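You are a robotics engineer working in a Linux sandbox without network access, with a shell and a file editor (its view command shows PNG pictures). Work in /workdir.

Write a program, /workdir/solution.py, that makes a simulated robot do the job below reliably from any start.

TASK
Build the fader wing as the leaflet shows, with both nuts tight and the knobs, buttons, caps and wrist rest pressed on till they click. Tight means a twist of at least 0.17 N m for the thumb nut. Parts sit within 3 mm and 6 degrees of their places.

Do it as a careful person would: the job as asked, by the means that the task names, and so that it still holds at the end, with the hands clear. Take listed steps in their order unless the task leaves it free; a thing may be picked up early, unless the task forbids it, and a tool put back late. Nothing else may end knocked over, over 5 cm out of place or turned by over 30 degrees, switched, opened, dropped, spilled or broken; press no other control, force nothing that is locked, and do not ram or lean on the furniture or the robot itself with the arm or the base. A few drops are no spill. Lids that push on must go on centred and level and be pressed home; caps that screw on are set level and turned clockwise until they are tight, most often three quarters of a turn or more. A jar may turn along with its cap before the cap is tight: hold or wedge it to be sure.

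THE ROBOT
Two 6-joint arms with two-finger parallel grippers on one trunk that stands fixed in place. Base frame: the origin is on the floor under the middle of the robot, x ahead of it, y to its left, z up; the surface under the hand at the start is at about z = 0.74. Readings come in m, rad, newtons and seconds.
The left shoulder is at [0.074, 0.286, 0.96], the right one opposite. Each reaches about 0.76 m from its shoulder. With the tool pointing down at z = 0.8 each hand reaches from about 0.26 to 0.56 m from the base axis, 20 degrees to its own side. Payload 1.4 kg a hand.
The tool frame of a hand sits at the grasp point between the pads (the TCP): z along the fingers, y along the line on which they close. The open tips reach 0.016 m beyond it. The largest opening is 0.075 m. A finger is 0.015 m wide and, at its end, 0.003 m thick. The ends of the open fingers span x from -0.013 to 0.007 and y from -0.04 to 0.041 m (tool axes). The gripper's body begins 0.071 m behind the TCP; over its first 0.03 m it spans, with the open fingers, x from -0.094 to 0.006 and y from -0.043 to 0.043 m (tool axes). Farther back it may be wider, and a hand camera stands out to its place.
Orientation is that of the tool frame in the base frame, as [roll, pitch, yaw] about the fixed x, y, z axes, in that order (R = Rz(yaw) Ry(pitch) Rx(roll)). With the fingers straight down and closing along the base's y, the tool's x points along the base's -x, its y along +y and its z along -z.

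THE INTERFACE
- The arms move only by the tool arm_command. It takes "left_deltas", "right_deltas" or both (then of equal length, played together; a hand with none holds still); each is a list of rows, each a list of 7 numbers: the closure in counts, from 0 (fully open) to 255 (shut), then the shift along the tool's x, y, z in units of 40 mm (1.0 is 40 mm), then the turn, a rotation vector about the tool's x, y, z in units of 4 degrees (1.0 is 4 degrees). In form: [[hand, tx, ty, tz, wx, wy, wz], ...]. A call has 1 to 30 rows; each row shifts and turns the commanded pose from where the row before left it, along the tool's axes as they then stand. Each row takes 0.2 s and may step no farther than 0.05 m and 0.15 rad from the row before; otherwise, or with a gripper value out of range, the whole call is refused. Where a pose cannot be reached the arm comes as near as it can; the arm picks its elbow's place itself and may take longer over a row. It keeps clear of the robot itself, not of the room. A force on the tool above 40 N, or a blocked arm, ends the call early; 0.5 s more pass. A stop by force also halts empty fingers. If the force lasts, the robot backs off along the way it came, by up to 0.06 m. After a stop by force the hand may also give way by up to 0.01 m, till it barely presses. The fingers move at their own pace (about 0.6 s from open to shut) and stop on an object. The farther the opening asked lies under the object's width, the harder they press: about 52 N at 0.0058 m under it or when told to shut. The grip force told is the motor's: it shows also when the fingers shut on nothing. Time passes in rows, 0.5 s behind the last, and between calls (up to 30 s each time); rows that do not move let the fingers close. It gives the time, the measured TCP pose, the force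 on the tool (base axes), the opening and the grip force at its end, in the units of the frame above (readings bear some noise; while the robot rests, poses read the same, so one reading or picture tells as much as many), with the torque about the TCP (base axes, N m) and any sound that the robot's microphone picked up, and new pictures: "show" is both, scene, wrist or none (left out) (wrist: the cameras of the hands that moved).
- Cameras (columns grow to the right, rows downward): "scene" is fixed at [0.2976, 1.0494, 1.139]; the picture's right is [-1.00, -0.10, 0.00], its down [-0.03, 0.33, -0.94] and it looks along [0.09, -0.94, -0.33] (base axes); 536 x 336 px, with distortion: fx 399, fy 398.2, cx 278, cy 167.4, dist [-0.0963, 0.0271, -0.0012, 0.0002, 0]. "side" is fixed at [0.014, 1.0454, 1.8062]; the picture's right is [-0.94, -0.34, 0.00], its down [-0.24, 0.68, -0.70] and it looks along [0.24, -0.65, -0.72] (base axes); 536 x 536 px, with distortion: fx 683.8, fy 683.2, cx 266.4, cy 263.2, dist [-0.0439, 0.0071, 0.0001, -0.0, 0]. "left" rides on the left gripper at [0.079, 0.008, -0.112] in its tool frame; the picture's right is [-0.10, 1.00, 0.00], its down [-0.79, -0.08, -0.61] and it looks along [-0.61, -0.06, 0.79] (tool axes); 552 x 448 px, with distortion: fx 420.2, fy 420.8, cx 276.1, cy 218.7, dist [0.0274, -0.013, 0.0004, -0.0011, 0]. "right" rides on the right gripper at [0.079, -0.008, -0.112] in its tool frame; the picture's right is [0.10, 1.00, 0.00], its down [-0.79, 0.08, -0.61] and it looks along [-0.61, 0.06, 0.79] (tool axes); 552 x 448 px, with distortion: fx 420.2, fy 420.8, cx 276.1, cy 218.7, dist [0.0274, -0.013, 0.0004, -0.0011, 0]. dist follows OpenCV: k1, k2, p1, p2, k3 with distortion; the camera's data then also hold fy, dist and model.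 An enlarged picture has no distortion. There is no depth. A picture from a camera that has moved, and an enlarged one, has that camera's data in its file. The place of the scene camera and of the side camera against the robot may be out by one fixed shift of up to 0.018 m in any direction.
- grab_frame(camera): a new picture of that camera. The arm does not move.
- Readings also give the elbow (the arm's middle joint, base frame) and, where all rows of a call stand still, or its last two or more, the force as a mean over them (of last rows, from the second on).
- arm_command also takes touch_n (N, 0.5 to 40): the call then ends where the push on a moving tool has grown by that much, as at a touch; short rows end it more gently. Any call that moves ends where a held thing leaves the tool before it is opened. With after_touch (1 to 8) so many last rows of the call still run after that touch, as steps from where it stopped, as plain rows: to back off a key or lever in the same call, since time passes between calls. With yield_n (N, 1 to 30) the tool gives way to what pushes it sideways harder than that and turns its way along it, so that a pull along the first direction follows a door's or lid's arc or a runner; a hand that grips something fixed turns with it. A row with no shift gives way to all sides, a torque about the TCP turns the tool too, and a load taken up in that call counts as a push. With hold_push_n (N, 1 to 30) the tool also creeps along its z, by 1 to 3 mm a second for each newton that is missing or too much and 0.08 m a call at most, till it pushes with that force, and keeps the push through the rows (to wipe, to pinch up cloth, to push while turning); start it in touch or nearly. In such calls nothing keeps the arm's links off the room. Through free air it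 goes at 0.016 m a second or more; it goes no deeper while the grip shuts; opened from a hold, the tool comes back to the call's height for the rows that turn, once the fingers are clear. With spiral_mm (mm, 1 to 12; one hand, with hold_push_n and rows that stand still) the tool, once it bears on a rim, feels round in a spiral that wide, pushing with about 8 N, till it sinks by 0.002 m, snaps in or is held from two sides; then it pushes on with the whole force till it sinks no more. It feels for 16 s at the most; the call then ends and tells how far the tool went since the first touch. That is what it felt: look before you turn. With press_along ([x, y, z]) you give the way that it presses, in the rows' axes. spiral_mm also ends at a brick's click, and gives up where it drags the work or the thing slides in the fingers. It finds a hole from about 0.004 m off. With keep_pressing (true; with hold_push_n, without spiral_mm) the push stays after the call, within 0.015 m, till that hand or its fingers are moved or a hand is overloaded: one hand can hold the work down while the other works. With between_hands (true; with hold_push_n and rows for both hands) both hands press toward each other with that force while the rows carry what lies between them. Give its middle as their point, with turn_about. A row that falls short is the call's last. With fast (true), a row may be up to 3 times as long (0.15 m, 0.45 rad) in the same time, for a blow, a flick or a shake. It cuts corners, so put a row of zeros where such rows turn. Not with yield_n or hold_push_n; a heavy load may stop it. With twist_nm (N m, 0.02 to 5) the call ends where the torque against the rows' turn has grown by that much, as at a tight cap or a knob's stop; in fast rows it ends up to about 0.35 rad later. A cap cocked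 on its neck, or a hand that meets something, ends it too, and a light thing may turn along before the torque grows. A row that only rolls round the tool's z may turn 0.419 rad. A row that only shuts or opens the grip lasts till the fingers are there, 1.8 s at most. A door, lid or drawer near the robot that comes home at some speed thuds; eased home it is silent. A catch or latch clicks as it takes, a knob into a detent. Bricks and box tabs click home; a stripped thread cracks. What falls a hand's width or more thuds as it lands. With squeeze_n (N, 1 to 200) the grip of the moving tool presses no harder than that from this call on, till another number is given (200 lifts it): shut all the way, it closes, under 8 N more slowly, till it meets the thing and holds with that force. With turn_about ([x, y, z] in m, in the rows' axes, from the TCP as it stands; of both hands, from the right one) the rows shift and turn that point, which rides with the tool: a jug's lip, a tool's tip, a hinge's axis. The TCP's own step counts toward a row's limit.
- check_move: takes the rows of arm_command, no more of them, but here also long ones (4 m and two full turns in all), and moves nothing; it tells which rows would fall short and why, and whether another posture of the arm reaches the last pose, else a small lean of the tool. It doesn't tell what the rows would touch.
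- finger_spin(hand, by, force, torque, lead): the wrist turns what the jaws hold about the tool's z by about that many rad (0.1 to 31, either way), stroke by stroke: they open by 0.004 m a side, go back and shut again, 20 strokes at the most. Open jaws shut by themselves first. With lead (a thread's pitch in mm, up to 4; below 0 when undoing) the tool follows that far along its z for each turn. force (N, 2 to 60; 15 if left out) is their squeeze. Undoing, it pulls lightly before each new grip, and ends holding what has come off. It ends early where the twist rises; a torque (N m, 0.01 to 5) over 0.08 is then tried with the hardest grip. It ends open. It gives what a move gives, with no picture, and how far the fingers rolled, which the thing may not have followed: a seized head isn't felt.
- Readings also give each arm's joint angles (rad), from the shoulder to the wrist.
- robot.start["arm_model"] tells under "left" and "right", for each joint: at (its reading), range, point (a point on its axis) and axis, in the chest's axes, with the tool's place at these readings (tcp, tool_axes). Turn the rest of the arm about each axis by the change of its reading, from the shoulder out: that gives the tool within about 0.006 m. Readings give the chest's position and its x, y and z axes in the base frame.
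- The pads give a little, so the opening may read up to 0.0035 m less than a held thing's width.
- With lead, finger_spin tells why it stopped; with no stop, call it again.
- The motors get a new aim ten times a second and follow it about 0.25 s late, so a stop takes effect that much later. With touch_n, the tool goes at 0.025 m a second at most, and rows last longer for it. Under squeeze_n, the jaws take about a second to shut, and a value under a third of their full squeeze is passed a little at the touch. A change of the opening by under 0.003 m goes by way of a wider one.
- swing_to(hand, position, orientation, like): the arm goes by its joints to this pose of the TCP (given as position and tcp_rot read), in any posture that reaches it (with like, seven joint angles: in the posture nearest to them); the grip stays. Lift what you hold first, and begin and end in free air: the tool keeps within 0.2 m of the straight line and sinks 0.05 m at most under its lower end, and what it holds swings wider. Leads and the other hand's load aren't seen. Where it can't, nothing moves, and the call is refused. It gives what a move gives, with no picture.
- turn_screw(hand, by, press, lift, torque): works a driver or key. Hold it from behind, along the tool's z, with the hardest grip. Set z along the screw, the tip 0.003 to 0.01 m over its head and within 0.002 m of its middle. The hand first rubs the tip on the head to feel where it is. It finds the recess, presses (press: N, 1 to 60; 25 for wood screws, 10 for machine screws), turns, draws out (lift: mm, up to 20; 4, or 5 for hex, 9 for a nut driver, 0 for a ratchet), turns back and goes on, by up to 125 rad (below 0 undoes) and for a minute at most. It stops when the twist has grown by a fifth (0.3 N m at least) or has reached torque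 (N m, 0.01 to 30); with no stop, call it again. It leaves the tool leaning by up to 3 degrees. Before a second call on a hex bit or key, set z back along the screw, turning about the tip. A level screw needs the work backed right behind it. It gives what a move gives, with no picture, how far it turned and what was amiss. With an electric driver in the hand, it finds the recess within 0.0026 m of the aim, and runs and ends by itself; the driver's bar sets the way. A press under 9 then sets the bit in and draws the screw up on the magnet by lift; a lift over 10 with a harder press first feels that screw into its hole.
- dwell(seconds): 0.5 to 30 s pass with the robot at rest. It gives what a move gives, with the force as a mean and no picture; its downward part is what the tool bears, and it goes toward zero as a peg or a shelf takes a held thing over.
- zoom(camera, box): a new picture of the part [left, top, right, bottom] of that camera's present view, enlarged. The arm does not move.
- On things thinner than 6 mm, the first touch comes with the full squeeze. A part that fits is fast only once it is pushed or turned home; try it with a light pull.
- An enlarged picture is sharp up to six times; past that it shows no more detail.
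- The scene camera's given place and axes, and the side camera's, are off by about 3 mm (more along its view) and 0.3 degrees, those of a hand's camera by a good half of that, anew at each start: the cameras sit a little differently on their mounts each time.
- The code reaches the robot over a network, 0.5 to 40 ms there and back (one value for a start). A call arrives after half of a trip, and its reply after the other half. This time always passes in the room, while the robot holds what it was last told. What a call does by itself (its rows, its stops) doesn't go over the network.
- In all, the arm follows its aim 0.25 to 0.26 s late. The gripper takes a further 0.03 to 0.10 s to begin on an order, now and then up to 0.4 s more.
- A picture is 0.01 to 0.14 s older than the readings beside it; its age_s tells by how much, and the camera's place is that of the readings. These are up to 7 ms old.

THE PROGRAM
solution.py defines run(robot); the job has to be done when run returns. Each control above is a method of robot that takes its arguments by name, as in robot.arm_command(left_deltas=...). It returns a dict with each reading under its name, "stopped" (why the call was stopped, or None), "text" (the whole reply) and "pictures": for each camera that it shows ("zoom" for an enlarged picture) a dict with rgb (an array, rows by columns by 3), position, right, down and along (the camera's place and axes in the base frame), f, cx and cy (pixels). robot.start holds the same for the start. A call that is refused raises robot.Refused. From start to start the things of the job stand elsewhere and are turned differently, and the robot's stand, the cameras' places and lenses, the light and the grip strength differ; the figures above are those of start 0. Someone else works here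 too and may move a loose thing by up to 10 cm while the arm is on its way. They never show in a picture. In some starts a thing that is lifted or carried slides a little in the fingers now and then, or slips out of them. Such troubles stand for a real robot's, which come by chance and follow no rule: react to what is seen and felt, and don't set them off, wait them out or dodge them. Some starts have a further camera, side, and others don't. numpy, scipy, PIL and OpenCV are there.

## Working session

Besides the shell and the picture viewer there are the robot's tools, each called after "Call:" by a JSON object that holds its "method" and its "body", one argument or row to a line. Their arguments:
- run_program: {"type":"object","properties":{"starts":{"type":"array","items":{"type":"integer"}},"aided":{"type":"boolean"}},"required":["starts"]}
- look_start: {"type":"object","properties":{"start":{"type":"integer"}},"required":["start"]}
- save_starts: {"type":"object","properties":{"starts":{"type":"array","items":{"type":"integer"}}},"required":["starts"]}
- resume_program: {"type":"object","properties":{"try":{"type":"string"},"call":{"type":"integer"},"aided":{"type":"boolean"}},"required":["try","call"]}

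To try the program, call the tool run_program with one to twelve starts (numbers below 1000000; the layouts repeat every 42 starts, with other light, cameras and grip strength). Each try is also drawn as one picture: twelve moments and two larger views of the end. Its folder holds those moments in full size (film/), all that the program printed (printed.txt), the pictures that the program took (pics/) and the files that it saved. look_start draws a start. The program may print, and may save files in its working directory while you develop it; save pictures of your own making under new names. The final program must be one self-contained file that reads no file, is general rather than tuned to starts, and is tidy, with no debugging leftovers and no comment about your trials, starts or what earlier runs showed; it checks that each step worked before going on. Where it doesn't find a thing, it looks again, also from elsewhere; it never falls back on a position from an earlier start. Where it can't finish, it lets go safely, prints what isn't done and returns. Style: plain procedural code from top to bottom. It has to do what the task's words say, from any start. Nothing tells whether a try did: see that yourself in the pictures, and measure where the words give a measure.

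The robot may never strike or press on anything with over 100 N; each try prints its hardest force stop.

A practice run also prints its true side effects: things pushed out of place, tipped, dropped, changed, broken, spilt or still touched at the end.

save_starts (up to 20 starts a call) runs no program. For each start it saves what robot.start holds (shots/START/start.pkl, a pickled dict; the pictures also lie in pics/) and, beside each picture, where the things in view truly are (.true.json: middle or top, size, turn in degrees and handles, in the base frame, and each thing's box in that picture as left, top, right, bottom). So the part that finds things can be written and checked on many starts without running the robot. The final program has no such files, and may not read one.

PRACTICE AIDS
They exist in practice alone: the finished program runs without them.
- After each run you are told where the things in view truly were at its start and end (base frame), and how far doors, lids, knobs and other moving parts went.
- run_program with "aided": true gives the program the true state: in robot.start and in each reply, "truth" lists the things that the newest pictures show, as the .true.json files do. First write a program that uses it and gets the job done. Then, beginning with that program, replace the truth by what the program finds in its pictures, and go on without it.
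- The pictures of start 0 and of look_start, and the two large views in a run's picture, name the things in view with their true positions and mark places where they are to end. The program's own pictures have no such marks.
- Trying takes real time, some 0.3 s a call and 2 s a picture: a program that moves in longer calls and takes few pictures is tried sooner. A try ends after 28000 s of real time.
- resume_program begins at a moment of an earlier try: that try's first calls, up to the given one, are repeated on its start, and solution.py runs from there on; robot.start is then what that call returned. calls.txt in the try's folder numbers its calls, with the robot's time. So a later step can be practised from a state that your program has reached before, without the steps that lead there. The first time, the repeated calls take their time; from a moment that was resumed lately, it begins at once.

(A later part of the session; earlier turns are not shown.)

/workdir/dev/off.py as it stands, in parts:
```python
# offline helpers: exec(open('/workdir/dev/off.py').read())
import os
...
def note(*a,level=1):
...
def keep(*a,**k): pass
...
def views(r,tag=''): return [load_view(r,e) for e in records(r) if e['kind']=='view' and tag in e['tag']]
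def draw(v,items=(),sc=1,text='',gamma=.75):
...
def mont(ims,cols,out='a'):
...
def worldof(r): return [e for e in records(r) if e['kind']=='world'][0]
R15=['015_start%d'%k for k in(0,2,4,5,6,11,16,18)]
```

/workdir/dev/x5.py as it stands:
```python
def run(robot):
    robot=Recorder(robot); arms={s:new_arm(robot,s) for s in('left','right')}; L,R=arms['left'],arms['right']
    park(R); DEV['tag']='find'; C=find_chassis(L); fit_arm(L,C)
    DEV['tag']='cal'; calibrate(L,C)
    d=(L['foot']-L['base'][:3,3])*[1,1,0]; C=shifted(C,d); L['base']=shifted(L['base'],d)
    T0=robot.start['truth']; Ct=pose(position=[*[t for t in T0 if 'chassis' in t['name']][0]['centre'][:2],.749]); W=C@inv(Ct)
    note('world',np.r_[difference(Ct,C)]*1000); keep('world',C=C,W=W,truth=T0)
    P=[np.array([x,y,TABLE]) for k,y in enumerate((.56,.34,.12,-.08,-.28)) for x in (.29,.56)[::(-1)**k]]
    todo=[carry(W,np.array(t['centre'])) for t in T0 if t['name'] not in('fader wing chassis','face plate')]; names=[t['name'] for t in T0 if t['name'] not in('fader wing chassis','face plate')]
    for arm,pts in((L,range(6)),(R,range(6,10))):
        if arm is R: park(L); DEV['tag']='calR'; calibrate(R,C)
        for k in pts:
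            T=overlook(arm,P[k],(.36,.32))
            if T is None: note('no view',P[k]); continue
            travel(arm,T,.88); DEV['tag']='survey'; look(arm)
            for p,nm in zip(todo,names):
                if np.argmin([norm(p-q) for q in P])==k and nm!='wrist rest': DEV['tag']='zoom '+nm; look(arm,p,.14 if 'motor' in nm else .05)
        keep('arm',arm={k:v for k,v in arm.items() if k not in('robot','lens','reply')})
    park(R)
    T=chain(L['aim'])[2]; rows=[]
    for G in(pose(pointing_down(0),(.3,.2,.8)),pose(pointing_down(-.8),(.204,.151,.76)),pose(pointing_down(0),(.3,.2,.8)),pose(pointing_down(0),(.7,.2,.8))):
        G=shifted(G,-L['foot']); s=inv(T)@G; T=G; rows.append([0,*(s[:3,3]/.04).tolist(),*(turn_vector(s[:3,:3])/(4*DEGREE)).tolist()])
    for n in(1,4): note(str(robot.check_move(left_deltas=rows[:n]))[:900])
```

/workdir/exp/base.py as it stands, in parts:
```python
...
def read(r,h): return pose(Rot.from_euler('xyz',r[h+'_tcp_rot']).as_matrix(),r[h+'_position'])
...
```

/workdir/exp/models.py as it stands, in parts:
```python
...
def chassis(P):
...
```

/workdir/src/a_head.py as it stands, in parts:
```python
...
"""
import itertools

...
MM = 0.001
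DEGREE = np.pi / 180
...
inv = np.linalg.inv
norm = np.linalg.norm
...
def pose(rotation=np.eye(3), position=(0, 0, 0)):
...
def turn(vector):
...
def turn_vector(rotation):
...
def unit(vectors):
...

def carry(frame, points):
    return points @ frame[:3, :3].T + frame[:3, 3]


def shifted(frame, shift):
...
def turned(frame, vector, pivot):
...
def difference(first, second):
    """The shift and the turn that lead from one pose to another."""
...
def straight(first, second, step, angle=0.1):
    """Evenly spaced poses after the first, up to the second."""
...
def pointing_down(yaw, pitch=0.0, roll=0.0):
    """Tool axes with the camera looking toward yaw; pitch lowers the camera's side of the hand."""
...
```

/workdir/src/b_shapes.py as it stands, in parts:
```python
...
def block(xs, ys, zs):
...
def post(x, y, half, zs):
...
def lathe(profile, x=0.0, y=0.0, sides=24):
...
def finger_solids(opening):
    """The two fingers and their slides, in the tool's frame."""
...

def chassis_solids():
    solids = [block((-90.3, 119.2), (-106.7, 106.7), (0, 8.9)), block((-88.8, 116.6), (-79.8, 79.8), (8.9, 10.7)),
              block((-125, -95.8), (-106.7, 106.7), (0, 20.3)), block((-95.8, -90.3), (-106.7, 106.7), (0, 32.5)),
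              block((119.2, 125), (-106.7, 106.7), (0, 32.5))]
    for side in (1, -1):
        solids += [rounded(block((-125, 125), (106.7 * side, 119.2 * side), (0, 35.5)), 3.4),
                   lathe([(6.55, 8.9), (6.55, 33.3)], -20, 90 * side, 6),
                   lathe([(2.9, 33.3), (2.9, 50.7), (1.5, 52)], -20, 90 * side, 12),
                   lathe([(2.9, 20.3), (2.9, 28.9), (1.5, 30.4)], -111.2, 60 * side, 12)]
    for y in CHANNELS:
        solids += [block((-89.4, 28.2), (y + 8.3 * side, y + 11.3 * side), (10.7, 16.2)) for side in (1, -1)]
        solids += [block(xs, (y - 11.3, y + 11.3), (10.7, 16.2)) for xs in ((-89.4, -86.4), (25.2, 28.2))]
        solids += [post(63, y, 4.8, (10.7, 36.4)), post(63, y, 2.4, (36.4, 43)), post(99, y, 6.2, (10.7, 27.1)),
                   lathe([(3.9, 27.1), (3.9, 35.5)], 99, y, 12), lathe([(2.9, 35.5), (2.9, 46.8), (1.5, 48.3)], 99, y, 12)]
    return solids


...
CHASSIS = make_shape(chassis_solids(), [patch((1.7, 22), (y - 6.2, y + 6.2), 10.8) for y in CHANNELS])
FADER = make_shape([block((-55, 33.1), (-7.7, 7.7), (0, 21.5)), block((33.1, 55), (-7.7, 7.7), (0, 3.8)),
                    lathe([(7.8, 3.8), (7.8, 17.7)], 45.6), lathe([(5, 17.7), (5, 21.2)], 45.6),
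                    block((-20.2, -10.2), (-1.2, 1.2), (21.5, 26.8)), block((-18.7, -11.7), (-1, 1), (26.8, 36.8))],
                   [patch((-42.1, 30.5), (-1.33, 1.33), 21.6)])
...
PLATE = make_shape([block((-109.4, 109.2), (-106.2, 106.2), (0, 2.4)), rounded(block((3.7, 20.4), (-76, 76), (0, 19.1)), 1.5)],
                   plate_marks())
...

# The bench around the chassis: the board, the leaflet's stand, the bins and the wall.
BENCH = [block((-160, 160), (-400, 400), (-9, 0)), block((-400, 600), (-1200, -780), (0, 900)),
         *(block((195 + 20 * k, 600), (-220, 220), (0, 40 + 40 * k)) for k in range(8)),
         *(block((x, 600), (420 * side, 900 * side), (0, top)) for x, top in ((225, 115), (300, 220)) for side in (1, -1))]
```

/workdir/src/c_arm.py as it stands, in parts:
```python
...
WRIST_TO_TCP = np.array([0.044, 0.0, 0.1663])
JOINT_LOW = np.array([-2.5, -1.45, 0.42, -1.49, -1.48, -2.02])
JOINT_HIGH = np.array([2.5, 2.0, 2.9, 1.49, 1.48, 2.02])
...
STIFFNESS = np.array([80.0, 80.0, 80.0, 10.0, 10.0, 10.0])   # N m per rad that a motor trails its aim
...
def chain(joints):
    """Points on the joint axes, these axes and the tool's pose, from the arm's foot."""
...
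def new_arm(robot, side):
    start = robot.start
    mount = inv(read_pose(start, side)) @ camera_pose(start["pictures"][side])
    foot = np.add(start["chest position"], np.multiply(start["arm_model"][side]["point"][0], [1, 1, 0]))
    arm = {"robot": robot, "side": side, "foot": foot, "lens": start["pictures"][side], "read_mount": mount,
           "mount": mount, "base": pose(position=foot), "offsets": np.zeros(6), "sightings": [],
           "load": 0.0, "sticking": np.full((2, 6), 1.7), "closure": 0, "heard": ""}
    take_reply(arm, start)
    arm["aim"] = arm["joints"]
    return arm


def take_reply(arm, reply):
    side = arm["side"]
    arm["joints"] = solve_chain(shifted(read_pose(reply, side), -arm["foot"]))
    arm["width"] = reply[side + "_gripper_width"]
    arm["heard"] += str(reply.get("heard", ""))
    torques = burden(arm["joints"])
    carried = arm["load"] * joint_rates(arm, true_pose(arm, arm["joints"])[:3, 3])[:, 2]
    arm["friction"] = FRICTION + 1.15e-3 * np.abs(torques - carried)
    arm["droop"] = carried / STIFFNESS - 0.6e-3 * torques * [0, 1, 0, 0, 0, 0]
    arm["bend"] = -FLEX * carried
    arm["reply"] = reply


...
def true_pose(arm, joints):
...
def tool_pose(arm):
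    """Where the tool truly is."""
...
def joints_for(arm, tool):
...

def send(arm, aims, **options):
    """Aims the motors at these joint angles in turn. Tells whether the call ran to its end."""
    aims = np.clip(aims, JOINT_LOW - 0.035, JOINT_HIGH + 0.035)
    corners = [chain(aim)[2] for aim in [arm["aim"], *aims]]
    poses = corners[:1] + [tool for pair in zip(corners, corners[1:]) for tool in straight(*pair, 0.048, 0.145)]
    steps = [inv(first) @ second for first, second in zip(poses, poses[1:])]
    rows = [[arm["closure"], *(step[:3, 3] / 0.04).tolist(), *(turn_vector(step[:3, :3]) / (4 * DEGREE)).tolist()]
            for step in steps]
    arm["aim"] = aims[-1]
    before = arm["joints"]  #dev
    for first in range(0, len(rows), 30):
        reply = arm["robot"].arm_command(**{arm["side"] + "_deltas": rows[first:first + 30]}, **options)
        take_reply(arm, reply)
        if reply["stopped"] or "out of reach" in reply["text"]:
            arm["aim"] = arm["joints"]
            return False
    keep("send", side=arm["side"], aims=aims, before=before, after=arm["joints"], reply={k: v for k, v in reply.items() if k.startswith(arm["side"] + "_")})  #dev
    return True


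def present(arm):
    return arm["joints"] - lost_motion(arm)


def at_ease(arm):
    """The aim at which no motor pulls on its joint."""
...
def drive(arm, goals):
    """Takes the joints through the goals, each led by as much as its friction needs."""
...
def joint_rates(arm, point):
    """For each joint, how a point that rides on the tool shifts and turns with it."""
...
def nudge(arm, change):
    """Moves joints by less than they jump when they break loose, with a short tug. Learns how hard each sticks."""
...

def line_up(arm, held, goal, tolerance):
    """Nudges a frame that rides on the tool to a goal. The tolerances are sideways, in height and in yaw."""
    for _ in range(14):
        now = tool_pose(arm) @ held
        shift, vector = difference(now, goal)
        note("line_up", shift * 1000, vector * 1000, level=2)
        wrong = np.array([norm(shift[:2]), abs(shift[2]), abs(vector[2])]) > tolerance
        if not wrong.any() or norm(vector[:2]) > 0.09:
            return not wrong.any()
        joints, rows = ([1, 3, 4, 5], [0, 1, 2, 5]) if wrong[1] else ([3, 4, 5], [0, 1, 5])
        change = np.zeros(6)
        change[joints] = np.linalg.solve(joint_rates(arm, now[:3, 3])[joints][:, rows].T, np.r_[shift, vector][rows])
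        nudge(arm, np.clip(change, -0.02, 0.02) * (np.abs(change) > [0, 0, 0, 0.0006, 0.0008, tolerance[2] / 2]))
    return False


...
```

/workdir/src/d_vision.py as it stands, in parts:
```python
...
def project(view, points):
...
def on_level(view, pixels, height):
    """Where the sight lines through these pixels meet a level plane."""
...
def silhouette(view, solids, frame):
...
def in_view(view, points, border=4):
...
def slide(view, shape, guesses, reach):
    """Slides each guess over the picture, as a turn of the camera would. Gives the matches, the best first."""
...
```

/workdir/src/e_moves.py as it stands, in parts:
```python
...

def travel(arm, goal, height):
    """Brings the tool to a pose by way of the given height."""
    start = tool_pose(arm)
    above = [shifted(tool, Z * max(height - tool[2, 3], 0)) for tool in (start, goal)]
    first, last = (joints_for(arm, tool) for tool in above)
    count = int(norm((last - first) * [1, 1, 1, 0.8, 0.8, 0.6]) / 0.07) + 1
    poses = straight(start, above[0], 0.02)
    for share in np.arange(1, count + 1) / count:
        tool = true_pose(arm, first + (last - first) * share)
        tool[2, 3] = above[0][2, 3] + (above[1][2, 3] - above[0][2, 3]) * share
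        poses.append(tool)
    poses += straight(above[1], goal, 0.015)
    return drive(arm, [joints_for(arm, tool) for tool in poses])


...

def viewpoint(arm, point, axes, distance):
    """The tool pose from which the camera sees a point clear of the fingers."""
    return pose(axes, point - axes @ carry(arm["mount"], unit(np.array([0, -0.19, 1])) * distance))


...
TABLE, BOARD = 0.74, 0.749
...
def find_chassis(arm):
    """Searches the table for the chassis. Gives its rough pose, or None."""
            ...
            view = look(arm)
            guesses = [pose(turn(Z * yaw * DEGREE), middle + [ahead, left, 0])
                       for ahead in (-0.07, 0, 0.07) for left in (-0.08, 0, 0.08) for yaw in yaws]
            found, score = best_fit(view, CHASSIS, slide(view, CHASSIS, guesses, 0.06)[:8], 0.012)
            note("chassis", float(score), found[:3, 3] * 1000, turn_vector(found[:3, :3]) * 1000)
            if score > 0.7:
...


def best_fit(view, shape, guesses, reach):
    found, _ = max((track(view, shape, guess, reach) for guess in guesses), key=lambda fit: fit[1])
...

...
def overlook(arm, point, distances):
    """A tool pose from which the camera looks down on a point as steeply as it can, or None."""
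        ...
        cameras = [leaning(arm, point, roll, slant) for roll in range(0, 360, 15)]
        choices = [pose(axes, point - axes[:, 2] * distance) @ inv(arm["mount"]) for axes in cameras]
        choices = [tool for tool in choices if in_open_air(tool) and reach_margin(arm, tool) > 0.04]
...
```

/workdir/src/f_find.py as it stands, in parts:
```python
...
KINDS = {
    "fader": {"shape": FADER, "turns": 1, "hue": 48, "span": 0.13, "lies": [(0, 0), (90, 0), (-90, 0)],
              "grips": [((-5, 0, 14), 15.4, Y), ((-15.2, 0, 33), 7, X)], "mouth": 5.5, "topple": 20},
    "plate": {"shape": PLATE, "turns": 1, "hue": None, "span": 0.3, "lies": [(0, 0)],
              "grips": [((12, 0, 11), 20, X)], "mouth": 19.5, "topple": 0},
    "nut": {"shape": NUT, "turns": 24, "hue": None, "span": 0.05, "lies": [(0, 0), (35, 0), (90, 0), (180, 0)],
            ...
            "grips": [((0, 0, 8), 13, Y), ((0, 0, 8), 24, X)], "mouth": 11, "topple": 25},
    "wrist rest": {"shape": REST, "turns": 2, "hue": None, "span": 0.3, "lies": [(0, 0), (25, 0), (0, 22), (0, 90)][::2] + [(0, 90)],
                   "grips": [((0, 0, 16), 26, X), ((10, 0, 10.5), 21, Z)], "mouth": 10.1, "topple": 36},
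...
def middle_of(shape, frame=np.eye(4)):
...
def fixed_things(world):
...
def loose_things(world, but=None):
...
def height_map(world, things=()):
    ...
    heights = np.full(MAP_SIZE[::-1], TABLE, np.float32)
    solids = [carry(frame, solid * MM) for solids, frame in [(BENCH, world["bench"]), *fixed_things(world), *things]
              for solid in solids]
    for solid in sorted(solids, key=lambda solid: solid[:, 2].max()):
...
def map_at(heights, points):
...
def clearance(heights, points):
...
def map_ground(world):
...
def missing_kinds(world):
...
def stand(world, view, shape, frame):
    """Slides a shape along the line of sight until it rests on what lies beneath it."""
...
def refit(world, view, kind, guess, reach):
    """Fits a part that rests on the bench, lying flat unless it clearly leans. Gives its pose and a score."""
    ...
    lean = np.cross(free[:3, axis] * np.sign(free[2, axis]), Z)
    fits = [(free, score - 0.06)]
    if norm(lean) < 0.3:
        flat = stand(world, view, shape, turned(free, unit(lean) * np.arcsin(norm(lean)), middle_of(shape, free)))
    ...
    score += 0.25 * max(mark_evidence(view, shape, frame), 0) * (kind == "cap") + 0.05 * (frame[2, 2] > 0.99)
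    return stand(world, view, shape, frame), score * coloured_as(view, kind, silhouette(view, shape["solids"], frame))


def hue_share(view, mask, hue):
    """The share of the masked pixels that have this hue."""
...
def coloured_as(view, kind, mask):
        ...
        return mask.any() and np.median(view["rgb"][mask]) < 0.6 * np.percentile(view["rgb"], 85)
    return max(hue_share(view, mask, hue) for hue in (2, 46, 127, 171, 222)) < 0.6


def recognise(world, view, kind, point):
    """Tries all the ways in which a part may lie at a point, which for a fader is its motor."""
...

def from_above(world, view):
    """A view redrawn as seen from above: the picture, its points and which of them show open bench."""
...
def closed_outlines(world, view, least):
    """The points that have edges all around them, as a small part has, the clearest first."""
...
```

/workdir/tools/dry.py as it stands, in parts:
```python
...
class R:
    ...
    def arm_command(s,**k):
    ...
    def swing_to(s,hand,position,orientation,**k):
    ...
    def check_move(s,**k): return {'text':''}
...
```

View /workdir/view/a.png

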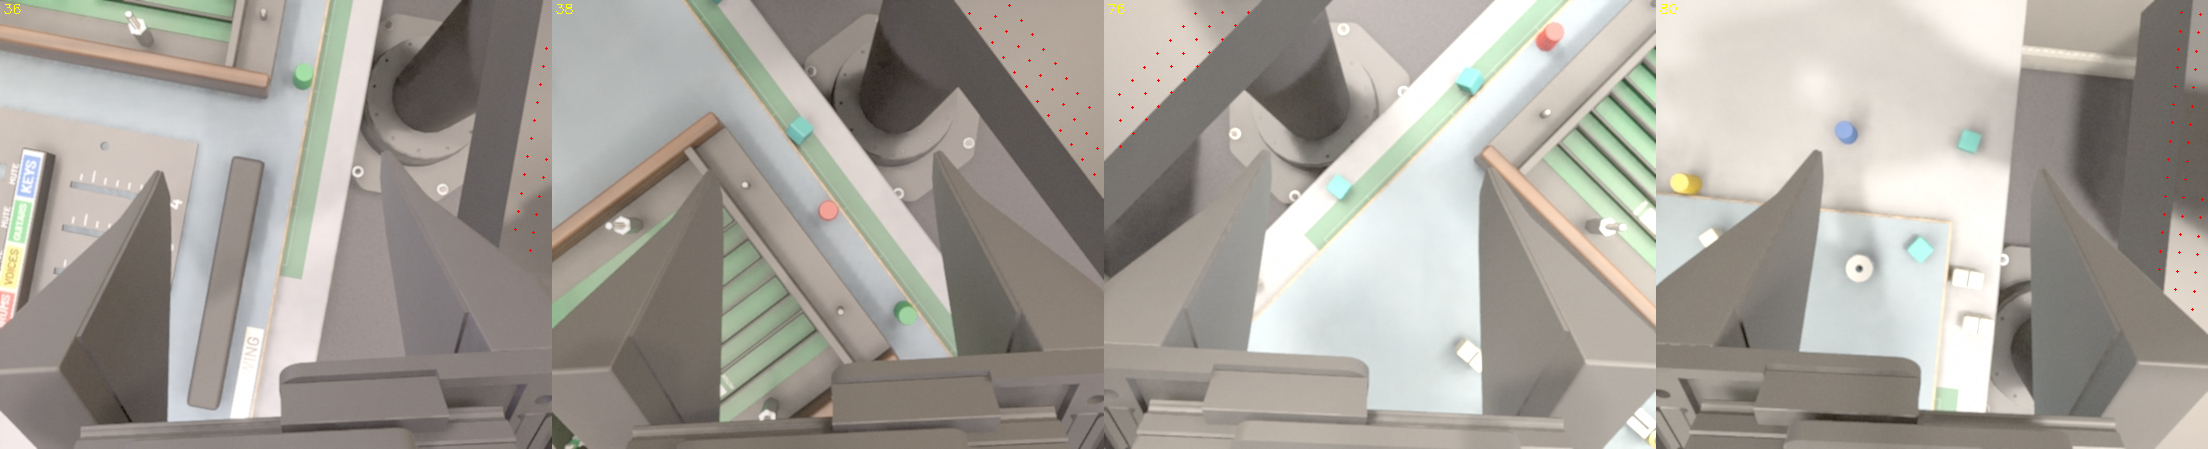

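```bash
cd /workdir && python - <<'E'
s=open('src/c_arm.py').read()
s=s.replace('0.6e-3 * torques','0.3e-3 * torques')
a=s.index('def send('); b=s.index('def present(')
s=s[:a]+'''def rows_through(arm, poses):
    steps = [inv(first) @ second for first, second in zip([chain(arm["aim"])[2], *poses], poses)]
    return [[arm["closure"], *(step[:3, 3] / 0.04).tolist(), *(turn_vector(step[:3, :3]) / (4 * DEGREE)).tolist()]
            for step in steps]


def send(arm, aims, **options):
    """Aims the motors at these joint angles in turn. Tells whether the call ran to its end."""
    aims = np.clip(aims, JOINT_LOW - 0.035, JOINT_HIGH + 0.035)
    corners = [chain(aim)[2] for aim in [arm["aim"], *aims]]
    rows = rows_through(arm, [tool for pair in zip(corners, corners[1:]) for tool in straight(*pair, 0.048, 0.145)])
    arm["aim"] = aims[-1]
    before = arm["joints"]  #dev
    for first in range(0, len(rows), 30):
        reply = arm["robot"].arm_command(**{arm["side"] + "_deltas": rows[first:first + 30]}, **options)
        take_reply(arm, reply)
        if reply["stopped"] or "out of reach" in reply["text"]:
            reset_aim(arm)
            return False
    keep("send", side=arm["side"], aims=aims, before=before, after=arm["joints"], reply={k: v for k, v in reply.items() if k.startswith(arm["side"] + "_")})  #dev
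    return True


def reset_aim(arm):
    """Aims the motors at where the joints are, after a call that left their aim unknown."""
    side, reply = arm["side"], arm["reply"]
    arm["aim"] = arm["joints"]
    with contextlib.suppress(arm["robot"].Refused):
        take_reply(arm, arm["robot"].swing_to(hand=side, position=list(reply[side + "_position"]),
                                              orientation=list(reply[side + "_tcp_rot"]),
                                              like=list(reply[side + "_joint angles"])))


def robot_allows(arm, tool):
    """Asks the robot whether the hand can come down to a pose, with some room to spare, without meeting the trunk."""
    last = [joints_for(arm, shifted(tool, [-0.005, 0, height])) for height in (0.1, 0.05, -0.005)]
    path = [*np.linspace(arm["aim"], np.clip(last[0], JOINT_LOW, JOINT_HIGH), 6)[1:], *last[1:]]
    rows = rows_through(arm, [chain(np.clip(joints, JOINT_LOW, JOINT_HIGH))[2] for joints in path])
    return arm["side"] + " hand would fall short" not in arm["robot"].check_move(**{arm["side"] + "_deltas": rows})


'''+s[b:]
a=s.index('def line_up('); 
s=s[:a]+'''def line_up(arm, held, goal, tolerance, gap=0.0):
    """Nudges a frame that rides on the tool till a dip of the shoulder by the gap would bring it to the goal.

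    The tolerances are sideways, in height and in yaw.
    """
    for _ in range(12):
        now = tool_pose(arm) @ held
        shift, vector = difference(now, goal)
        rates = joint_rates(arm, now[:3, 3])[:, [0, 1, 2, 5]]
        along_arc = np.eye(4) - np.outer([0, 0, 1, 0], rates[1] * [1, 1, 0, 0] / rates[1, 2])
        miss, rates = np.r_[shift, vector[2]] @ along_arc + [0, 0, gap, 0], rates @ along_arc
        note("line_up", miss * 1000, vector[:2] * 1000, level=2)
        wrong = np.array([norm(miss[:2]), abs(miss[2]), abs(miss[3])]) > tolerance
        if not wrong.any() or norm(vector[:2]) > 0.09:
            break
        joints, rows = ([1, 3, 4, 5], [0, 1, 2, 3]) if wrong[1] else ([3, 4, 5], [0, 1, 3])
        change = np.zeros(6)
        change[joints] = np.linalg.lstsq(rates[joints][:, rows].T, miss[rows], rcond=0.02)[0]
        nudge(arm, np.clip(change, -0.02, 0.02) * (np.abs(change) > [0, 0, 0, 0.0006, 0.0008, tolerance[2] / 2]))
    return norm(miss[:3])


def dip(arm, depth):
    """Lowers the hand by the shoulder alone, which keeps the other joints where they were nudged."""
    shoulder = np.eye(6)[1]
    lead = depth / -joint_rates(arm, tool_pose(arm)[:3, 3])[1, 2]
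    send(arm, [at_ease(arm) + shoulder * (1.3 * arm["friction"] + lead * share) for share in (0.3, 0.6, 1, 1)])


def press(arm, goal, force):
    """Pulls the tool to a pose and presses it down there, shaking the joints free of their friction."""
    aim = joints_for(arm, goal) + arm["droop"] - force * joint_rates(arm, carry(goal, PAD))[:, 2] / STIFFNESS
    phases = np.arange(7)[:, None] * [1.05, 1.57, 1.57, 1.05, 1.05, 1.05] + [1.57, 0, 3.14, 0, 4.71, 0.5]
    sway = np.sin(phases) * np.linspace(1, 0.5, 7)[:, None] * arm["friction"] * [1, 0.5, 0.5, 1, 1, 1]
    return send(arm, [(arm["aim"] + aim) / 2, *(aim + sway), aim])


def set_opening(arm, width):
    arm["closure"] = int(np.clip(255 * (1 - width / 0.075), 0, 255))
    send(arm, [at_ease(arm)] * 3)


'''
s=s.replace('''JOINT_LOW =''','''PAD = np.array([0.001, 0.0, 0.011])                          # where the fingertips hold a thing, from the TCP
JOINT_LOW =''',1)
s=s.replace('"closure": 0, "heard": ""}','"closure": 0, "heard": "", "parked": False}')
open('src/c_arm.py','w').write(s)
s=open('src/a_head.py').read(); s=s.replace('import itertools','import contextlib\nimport functools\nimport itertools')
s=s.replace('''def carry(''','''def swing_between(first, second):
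    """The shortest turn that takes one direction to another."""
    axis = np.cross(first, second)
    return unit(axis) * np.arctan2(norm(axis), first @ second)


def carry(''');open('src/a_head.py','w').write(s)

s=open('src/e_moves.py').read()
a=s.index('def travel('); b=s.index('def viewpoint(')
s=s[:a]+'''def travel(arm, goal, height, obstacles=None):
    """Brings the tool to a pose by way of the given height, drawing it in where obstacles are in the way."""
    start = tool_pose(arm)
    above = [shifted(tool, Z * max(height - tool[2, 3], 0)) for tool in (start, goal)]
    first, last = (joints_for(arm, tool) for tool in above)
    routes = []
    for detour in ([0, 0, 0], [0.04, 0, 0.03], [-0.05, 0, 0.03], [0, 0, 0.08], [-0.1, 0, 0.08]):
        count = int(norm((last - first) * [1, 1, 1, 0.8, 0.8, 0.6]) / 0.07 + norm(detour) / 0.012) + 1
        poses = []
        for share in np.arange(1, count + 1) / count:
            tool = true_pose(arm, first + (last - first) * share)
            tool[2, 3] = above[0][2, 3] + (above[1][2, 3] - above[0][2, 3]) * share
            poses.append(shifted(tool, np.multiply(detour, min(4 * share, 4 - 4 * share, 1))))
        room = 1 if obstacles is None else min(clearance(obstacles, hand_at(tool, arm["width"])) for tool in poses)
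        routes.append((min(room, 0.015), poses))
        if room > 0.015:
            break
    poses = straight(start, above[0], 0.02) + max(routes, key=lambda route: route[0])[1] + straight(above[1], goal, 0.015)
    arm["parked"] = False
    return drive(arm, [joints_for(arm, tool) for tool in poses])


def park(arm):
    if not arm["parked"]:
        outward = 0.9 if arm["side"] == "left" else -0.25
        travel(arm, pose(pointing_down(outward, 0.2), arm["foot"] + turn(Z * outward) @ [0.27, 0, 0]), 0.92)
    arm["parked"] = True


def take_arm(world, side):
    """Gives one arm, with the other out of its way."""
    park(world["right" if side == "left" else "left"])
    return world[side]


'''+s[b:]
s=s.replace('''        choices = [pose(axes, point - axes[:, 2] * distance) @ inv(arm["mount"]) for axes in cameras]''','''        choices = [pose(axes @ turn(-0.17 * X), point - axes[:, 2] * distance) @ inv(arm["mount"]) for axes in cameras]''')
open('src/e_moves.py','w').write(s.rstrip()+'\n\n\n')

s=open('src/b_shapes.py').read()
s=s.replace('''def chassis_solids''','''def hand_points(opening):
    """Points all over the hand, with its camera and its motor, in the tool's frame."""
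    solids = [*finger_solids(opening), block((5, 100), (-20, 20), (-140, -108)), block((-76, -12), (-32, 32), (-200, -92))]
    blends = [np.linspace([1, 0], [0, 1], count) for count in (6, 7, 3)]
    return np.einsum("ai,bj,ck,sijkd->sabcd", *blends, np.reshape(solids, (-1, 2, 2, 2, 3))).reshape(-1, 3) * MM


SHUT_HAND, FINGER_TRAVEL = hand_points(0), hand_points(1000) - hand_points(0)


def hand_at(tool, opening):
    return carry(tool, SHUT_HAND + FINGER_TRAVEL * opening)


def chassis_solids''')
s=s.replace('''# The bench around''','''ROBOT_STAND = [block((-100, 164), (-460, 460), (0, 875))]

# The bench around''')
open('src/b_shapes.py','w').write(s.rstrip()+'\n\n\n')

s=open('src/f_find.py').read()
s=s.replace('[(0, 0), (25, 0), (0, 22), (0, 90)][::2] + [(0, 90)]','[(0, 0), (0, 22), (0, 90)]')
s=s.replace('''    solids = [carry(frame, solid * MM) for solids, frame in [(BENCH, world["bench"]), *fixed_things(world), *things]
              for solid in solids]''','''    things = [(ROBOT_STAND, pose()), (BENCH, world["bench"]), *fixed_things(world), *things]
    solids = [carry(frame, solid * MM) for solids, frame in things for solid in solids]''')
a=s.index('def recognise('); b=s.index('def from_above(')
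s=s[:a]+'''def recognise(world, view, kind, point, yaws=None):
    """Tries the ways in which a part may lie at a point, which for a fader is its motor. Gives a pose and a score."""
    shape, turns, span = (KINDS[kind][key] for key in ("shape", "turns", "span"))
    anchor = np.array([45.6, 0, 12]) * MM if kind == "fader" else middle_of(shape)
    fits = []
    for lie in KINDS[kind]["lies"]:
        every = np.radians(np.arange(0, 360 / (turns if sum(lie) % 180 == 0 else 1), 4 if span > 0.1 else 15))
        rotations = [turn(Z * yaw) @ turn(np.radians([*lie, 0])) for yaw in (every if yaws is None else yaws)]
        guesses = [stand(world, view, shape, pose(rotation, point - rotation @ anchor)) for rotation in rotations]
        fits += [refit(world, view, kind, facing_out(world, kind, guess), 0.0015 + span / 80)
                 for guess in slide(view, shape, guesses, 0.04 if span > 0.2 else 0.009)[:3]]
    return max(fits, key=lambda fit: fit[1])


def facing_out(world, kind, frame):
    """A box on its side is taken to point away from the board, as one that toppled off it does, till it shows otherwise."""
    place = carry(inv(world["bench"]), frame[:3, 3]) * [1, 1, 0]
    outward = world["bench"][:3, :3] @ (place - np.clip(place, [-0.13, -0.37, 0], [0.13, 0.37, 0]))
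    if KINDS[kind]["turns"] in (2, 4) and frame[2, 2] < 0.3 and frame[:3, 2] @ outward < 0:
        return turned(frame, frame[:3, 0] * np.pi, middle_of(KINDS[kind]["shape"], frame))
    return frame


'''+s[b:]
s=s.rstrip()+'''


def bars(world, view):
    """The middle and the heading of each long dark bar: the wrist rest, or the face plate's label holder."""
    picture, points, shown = from_above(world, view)
    level = np.log(cv2.morphologyEx(picture.max(2), cv2.MORPH_OPEN, np.ones((17, 17))) + np.float32(25))
    darker = cv2.morphologyEx(np.where(shown, level, level[shown > 0].max(initial=0)), cv2.MORPH_BLACKHAT, np.ones((45, 45)))
    found = []
    for least in (0.25, 0.5):
        mask = cv2.morphologyEx(np.uint8(darker > least) & shown, cv2.MORPH_OPEN, np.ones((11, 11)))
        for contour in cv2.findContours(mask, cv2.RETR_EXTERNAL, cv2.CHAIN_APPROX_SIMPLE)[0]:
            (column, row), sides, angle = cv2.minAreaRect(contour)
            if 90 < max(sides) < 240 and min(sides) < 48:
                found.append((points[int(row), int(column)], (angle + 90 * (sides[0] > sides[1])) * DEGREE))
    return found


def explained(world, view, thorough):
    """The pixels that show known things. A thorough search also looks on the chassis."""
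    things = [(solids, frame) for solids, frame in fixed_things(world)
              if not thorough or np.ptp(solids[0][:, 0]) < 200] + loose_things(world)
    mask = sum((silhouette(view, *thing) for thing in things), np.zeros(view["covered"].shape, np.uint8))
    return cv2.dilate(mask, np.ones((7, 7))) > 0


def disc(view, point, radius):
    return silhouette(view, [lathe([(radius, 0)], sides=12)], pose(position=point))


def enter_part(world, view, kind, frame, score):
    """Lists a part that fits well and is in full view. Gives the places that deserve another look."""
    shape = KINDS[kind]["shape"]
    middle = middle_of(shape, frame)
    shown = in_view(view, carry(frame, np.vstack([shape["solids"][0], *shape["marks"]]) * MM)).mean()
    note("  fit", kind, float(score), float(shown), middle * 1000, "tilt", int(np.degrees(np.arccos(np.clip(frame[2, 2], -1, 1)))), level=1 if score > 0.6 else 2)
    if score < 0.68 or any(norm(middle_of(KINDS[part["kind"]]["shape"], part["pose"]) - middle) < 0.011 for part in world["parts"]):
        return []
    if shown < (0.45 if kind == "plate" else 0.7):
        return [middle]
    world["parts"].append({"kind": kind, "pose": frame})
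    keep("part", name=kind, pose=frame, view=view["n"])  #dev
    return []


def examine(world, arm, view, thorough):
    """Lists the missing parts that a view shows. Gives the places that deserve another look."""
    doubts = []
    for kind in ("plate", "wrist rest"):
        for point, yaw in bars(world, view) if kind in missing_kinds(world) else ():
            if kind in missing_kinds(world) and not explained(world, view, thorough)[disc(view, point, 2)].any():
                yaws = yaw + np.radians([-2, 0, 2, 178, 180, 182])
                doubts += enter_part(world, view, kind, *recognise(world, view, kind, point, yaws))
    points = closed_outlines(world, view, 0.12 if thorough else 0.18)
    for point in points:
        if "fader" in missing_kinds(world) and hue_share(view, disc(view, point, 11), KINDS["fader"]["hue"]) > 0.04:
            if not explained(world, view, thorough)[disc(view, point, 2)].any():
                doubts += enter_part(world, view, "fader", *recognise(world, view, "fader", point))
    for point in points:
        kinds = [kind for kind in missing_kinds(world) if KINDS[kind]["span"] < 0.1 and coloured_as(view, kind, disc(view, point, 6))]
        if kinds and not explained(world, view, thorough)[disc(view, point, 2)].any() and not view["covered"][disc(view, point, 9)].any():
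            close = look(arm, point, 0.05)
            fits = [(kind, *recognise(world, close, kind, point)) for kind in kinds]
            doubts += enter_part(world, close, *max(fits, key=lambda fit: fit[2]))
    return doubts


def survey(world, kinds, start, thorough):
    """Looks over the bench, outward from a starting point, until no part of these kinds is missing."""
    unseen = carry(world["bench"], block(range(-190, 280, 10), range(-600, 480, 10), [0]) * MM)
    unseen = unseen[map_at(world["ground"], unseen) < BOARD + (0.038 if thorough else 0.001)]
    doubts, visited = [], [Z]
    while (len(unseen) or doubts) and set(kinds) & set(missing_kinds(world)):
        if doubts:
            point = doubts.pop()
            if norm(visited - point, axis=1).min() < 0.02:
                continue
        else:
            point = unseen[norm(unseen - start, axis=1).argmin()]
            around = unseen[norm(unseen - point, axis=1) < (0.11 if thorough else 0.17)]
            point = around[norm(around - around.mean(0), axis=1).argmin()]
        visited.append(point)
        unseen = unseen[norm(unseen - point, axis=1) > 0.035]
        arm = take_arm(world, "left" if point[1] > 0 else "right")
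        tool = overlook(arm, point, [0.26, 0.3, 0.22, 0.35] if thorough else [0.33, 0.29, 0.37, 0.25])
        if tool is not None:
            arm["closure"] = 0
            travel(arm, tool, BOARD + 0.13)
            view = look(arm)
            note("survey", arm["side"], point * 1000, len(unseen))
            doubts += examine(world, arm, view, thorough)
            seen = np.all([in_view(view, unseen + corner) for corner in post(0, 0, 13, [8]) * MM], axis=0)
            unseen = unseen[~seen | (unit(view["camera"][:3, 3] - unseen)[:, 2] < 0.7)]


'''
open('src/f_find.py','w').write(s)
E
cat > /tmp/a.py <<'E'
exec(open('/workdir/dev/off.py').read())
VERB=0
def look(arm,point,span):
    global NZ; NZ+=1
    v=arm; k=np.clip(448*norm(point-v['camera'][:3,3])/v['f']/span,1,2.5); u=project(v,point)
    M=np.array([[k,0,276-k*u[0]],[0,k,224-k*u[1]]])
    return dict(n=v['n'],rgb=cv2.warpAffine(v['rgb'],M,(552,448),flags=cv2.INTER_CUBIC),covered=cv2.warpAffine(np.uint8(~v['covered']),M,(552,448))==0,f=v['f']*k,centre=M@[*v['centre'],1],camera=v['camera'])
N={'motor fader':'fader','fader cap':'cap','mute button':'button','wrist rest':'wrist rest','face plate':'plate'}
ep=enter_part
def enter_part(world,view,kind,frame,score):
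    n=len(world['parts']); r=ep(world,view,kind,frame,score)
    if len(world['parts'])>n: world['parts'][-1].update(view=view,score=score)
    return r
ims=[];out={}
for r in R15:
    w=worldof(r); world=dict(chassis=w['C'],bench=w['C'],parts=[],fitted=[]); map_ground(world); t0=time.time(); NZ=0; D=[]
    for v in views(r,'survey'): D+=examine(world,v,v,False)
    print(r,len(world['parts']),'missing',missing_kinds(world),'doubts',len(D),'zooms',NZ,'%.0fs'%(time.time()-t0))
    for p in world['parts']:
        sh=KINDS[p['kind']]['shape']; m=middle_of(sh,p['pose']); tilt=np.degrees(np.arccos(min(p['pose'][2,2],1)))
        T=[t for t in w['truth'] if N.get(t['name'],t['name'])==p['kind'] and norm(carry(w['W'],np.array(t['centre']))-m)<.01]
        if not T or abs(T[0]['tilt']-tilt)>5 or (tilt>3 and KINDS[p['kind']]['span']>.1):
            v=p['view']; u=project(v,m); k=110*norm(m-v['camera'][:3,3])/v['f']/KINDS[p['kind']]['span']*1.7
            im=cv2.warpAffine(draw(v,[(sh,p['pose'])],sc=2),np.array([[k/2,0,80-k*u[0]],[0,k/2,80-k*u[1]]]),(160,160),flags=cv2.INTER_AREA)
            cv2.putText(im,'%s %.2f %d/%s'%(r[9:],p['score'],tilt,T[0]['tilt'] if T else '?'),(2,12),0,.45,(0,0,255)); ims.append(im)
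    out[r]=dict(C=w['C'],parts=[dict(kind=p['kind'],pose=p['pose']) for p in world['parts']])
pickle.dump(out,open('/tmp/found.pkl','wb'))
mont(ims,10)
E
python /tmp/a.py
```

```text
015_start0 15 missing ['fader', 'plate', 'red knob', 'wrist rest'] doubts 6 zooms 37 16s
015_start2 13 missing ['fader', 'plate', 'nut', 'red knob', 'wrist rest'] doubts 6 zooms 51 18s
015_start4 17 missing ['plate', 'nut', 'wrist rest'] doubts 3 zooms 38 14s
015_start5 17 missing ['fader', 'plate', 'nut'] doubts 2 zooms 39 14s
015_start6 16 missing ['fader', 'plate', 'button', 'wrist rest'] doubts 1 zooms 32 15s
015_start11 18 missing ['plate', 'wrist rest'] doubts 1 zooms 39 13s
015_start16 16 missing ['fader', 'plate', 'nut', 'wrist rest'] doubts 3 zooms 46 16s
015_start18 16 missing ['fader', 'plate', 'nut'] doubts 3 zooms 39 15s
```

View /workdir/view/a.png

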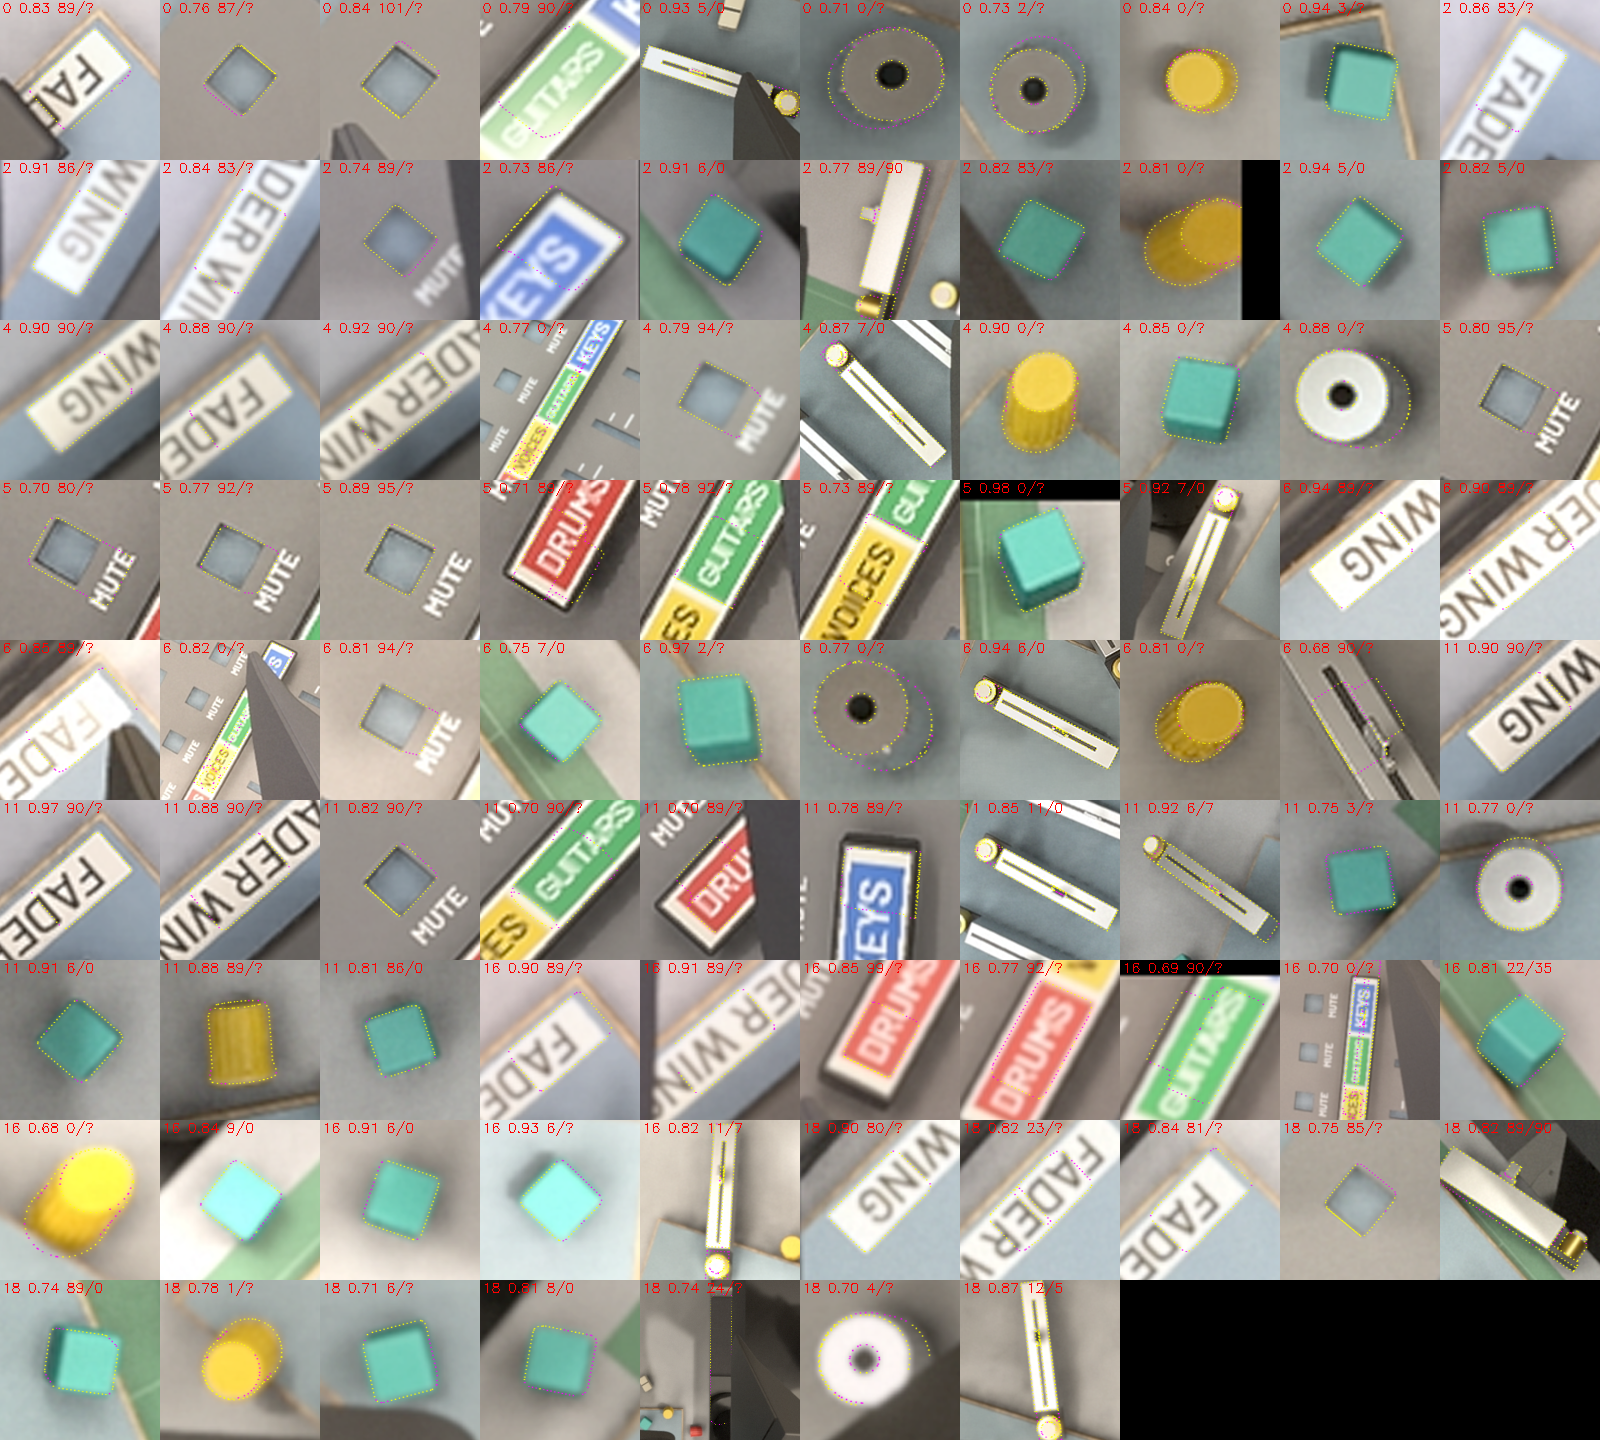

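```bash
cd /workdir && python - <<'E'
s=open('src/f_find.py').read()
s=s.replace('''    fits = [(free, score - 0.06)]
''','''    beneath = map_at(world["ground"], carry(free, shape["corners"])[:, None] + post(0, 0, 7, [0]) * MM)
    fits = [(free, score - (0.06 if np.ptp(beneath) > 0.003 else 0.2))]
''')
s=s.replace('''    return stand(world, view, shape, frame), score * coloured_as(view, kind, silhouette(view, shape["solids"], frame))
''','''    mask = silhouette(view, shape["solids"], frame)
    if kind not in ("fader", "plate", "nut"):
        score -= 3 * max(printed_share(view, mask, frame) - 0.12, 0)
    return stand(world, view, shape, frame), score * coloured_as(view, kind, mask)


def printed_share(view, mask, frame):
    """The share of the masked pixels that lie in thin dark strokes, as on a label."""
    size = int(2.5 * MM * view["f"] / norm(frame[:3, 3] - view["camera"][:3, 3])) + 2
    level = view["rgb"].min(2)
    strokes = cv2.morphologyEx(level, cv2.MORPH_BLACKHAT, np.ones((size, size))) > 0.15 * level + 15
    return np.sum(strokes & mask) / (mask.sum() + 1)
''')
s=s.replace('''    return max(hue_share(view, mask, hue) for hue in (2, 46, 127, 171, 222)) < 0.6''','''    if kind == "cap" and np.sum(view["rgb"][mask] @ [1, 0, -1]) < 0:
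        return False
    return max(hue_share(view, mask, hue) for hue in (2, 46, 127, 171, 222)) < 0.6''')
s=s.replace('''"""The middle and the heading of each long dark bar: the wrist rest, or the face plate's label holder."""''','''"""The middle and the heading of each long dark bar."""''')
s=s.replace('''np.log(cv2.morphologyEx(picture.max(2), cv2.MORPH_OPEN, np.ones((17, 17))) + np.float32(25))''','''np.log(cv2.medianBlur(picture.max(2), 5) + np.float32(25))''')
s=s.replace('''    if score < 0.68 or any(norm(middle_of(KINDS[part["kind"]]["shape"], part["pose"]) - middle) < 0.011 for part in world["parts"]):
        return []
''','''    others = [middle_of(KINDS[part["kind"]]["shape"], part["pose"]) for part in world["parts"]]
    if score < 0.68 or middle[0] < world["bench"][0, 3] - 0.21 or any(norm(other - middle) < 0.011 for other in others):
        return []
''')
a=s.index('def examine('); b=s.index('def survey(')
s=s[:a]+'''def examine(world, arm, view, kinds, thorough):
    """Lists the missing parts of these kinds that a view shows. Gives the places that deserve another look."""
    def wanted(kind):
        return kind in kinds and kind in missing_kinds(world)

    def new(point):
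        return not explained(world, view, thorough)[disc(view, point, 2)].any()

    doubts = []
    if wanted("plate"):
        found = search_view(view, PLATE, np.arange(-180, 180, 5) if thorough else np.arange(-15, 16, 5))[0]
        doubts += enter_part(world, view, "plate", *refit(world, view, "plate", found, 0.003))
    for point, yaw in bars(world, view):
        if wanted("wrist rest") and new(point):
            found = recognise(world, view, "wrist rest", point, yaw + np.radians([-2, 0, 2, 178, 180, 182]))
            doubts += enter_part(world, view, "wrist rest", *found)
    points = closed_outlines(world, view, 0.12 if thorough else 0.18)
    for point in points:
        if wanted("fader") and hue_share(view, disc(view, point, 11), KINDS["fader"]["hue"]) > 0.02 and new(point):
            found, score = recognise(world, view, "fader", point)
            if score > 0.55:
                close = look(arm, middle_of(FADER, found), 0.14)
                doubts += enter_part(world, close, "fader", *recognise(world, close, "fader", point))
    for point in points:
        middle = disc(view, point, 6)
        likely = [kind for kind in KINDS if wanted(kind) and KINDS[kind]["span"] < 0.1 and coloured_as(view, kind, middle)]
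        if likely and new(point) and not view["covered"][middle].any():
            close = look(arm, point, 0.05)
            fits = [(kind, *recognise(world, close, kind, point)) for kind in likely]
            doubts += enter_part(world, close, *max(fits, key=lambda fit: fit[2]))
    return doubts


'''+s[b:]
s=s.replace('examine(world, arm, view, thorough)','examine(world, arm, view, kinds, thorough)')
open('src/f_find.py','w').write(s)

s=open('src/e_moves.py').read()
s=s.replace('''            guesses = [pose(turn(Z * yaw * DEGREE), middle + [ahead, left, 0])
                       for ahead in (-0.07, 0, 0.07) for left in (-0.08, 0, 0.08) for yaw in yaws]
            found, score = best_fit(view, CHASSIS, slide(view, CHASSIS, guesses, 0.06)[:8], 0.012)
''','''            found, score = search_view(view, CHASSIS, yaws)
''')
s=s.replace('''def best_fit(''','''def search_view(view, shape, yaws):
    """Searches a whole view for a large thing that lies flat on the board, at one of these yaws in degrees."""
    middle = on_level(view, view["centre"] - [0, 60], BOARD)
    guesses = [pose(turn(Z * yaw * DEGREE), middle + shift) for shift in block(*[(-0.08, 0, 0.08)] * 2, [0]) for yaw in yaws]
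    return best_fit(view, shape, slide(view, shape, guesses, 0.06)[:8], 0.012)


def best_fit(''')
open('src/e_moves.py','w').write(s)
s=open('/tmp/a.py').read()
s=s.replace("    for v in views(r,'survey'): D+=examine(world,v,v,False)","    for v in views(r,'survey'): D+=examine(world,v,v,['plate'],False)\n    for v in views(r,'survey'): D+=examine(world,v,v,KINDS,False)")
open('/tmp/a.py','w').write(s)
E
cp /tmp/a.py dev/t_find.py; python /tmp/a.py
```

```text
015_start0 15 missing ['fader', 'plate', 'red knob', 'wrist rest'] doubts 9 zooms 45 31s
015_start2 14 missing ['fader', 'nut', 'button', 'red knob', 'wrist rest'] doubts 3 zooms 57 28s
015_start4 16 missing ['fader', 'nut', 'button', 'wrist rest'] doubts 4 zooms 29 22s
015_start5 16 missing ['fader', 'nut'] doubts 4 zooms 35 19s
015_start6 17 missing ['fader', 'button'] doubts 1 zooms 27 17s
015_start11 18 missing ['button', 'wrist rest'] doubts 4 zooms 24 15s
015_start16 13 missing ['fader', 'nut', 'wrist rest'] doubts 2 zooms 40 24s
015_start18 13 missing ['fader', 'plate', 'nut', 'button', 'wrist rest'] doubts 2 zooms 48 28s
```

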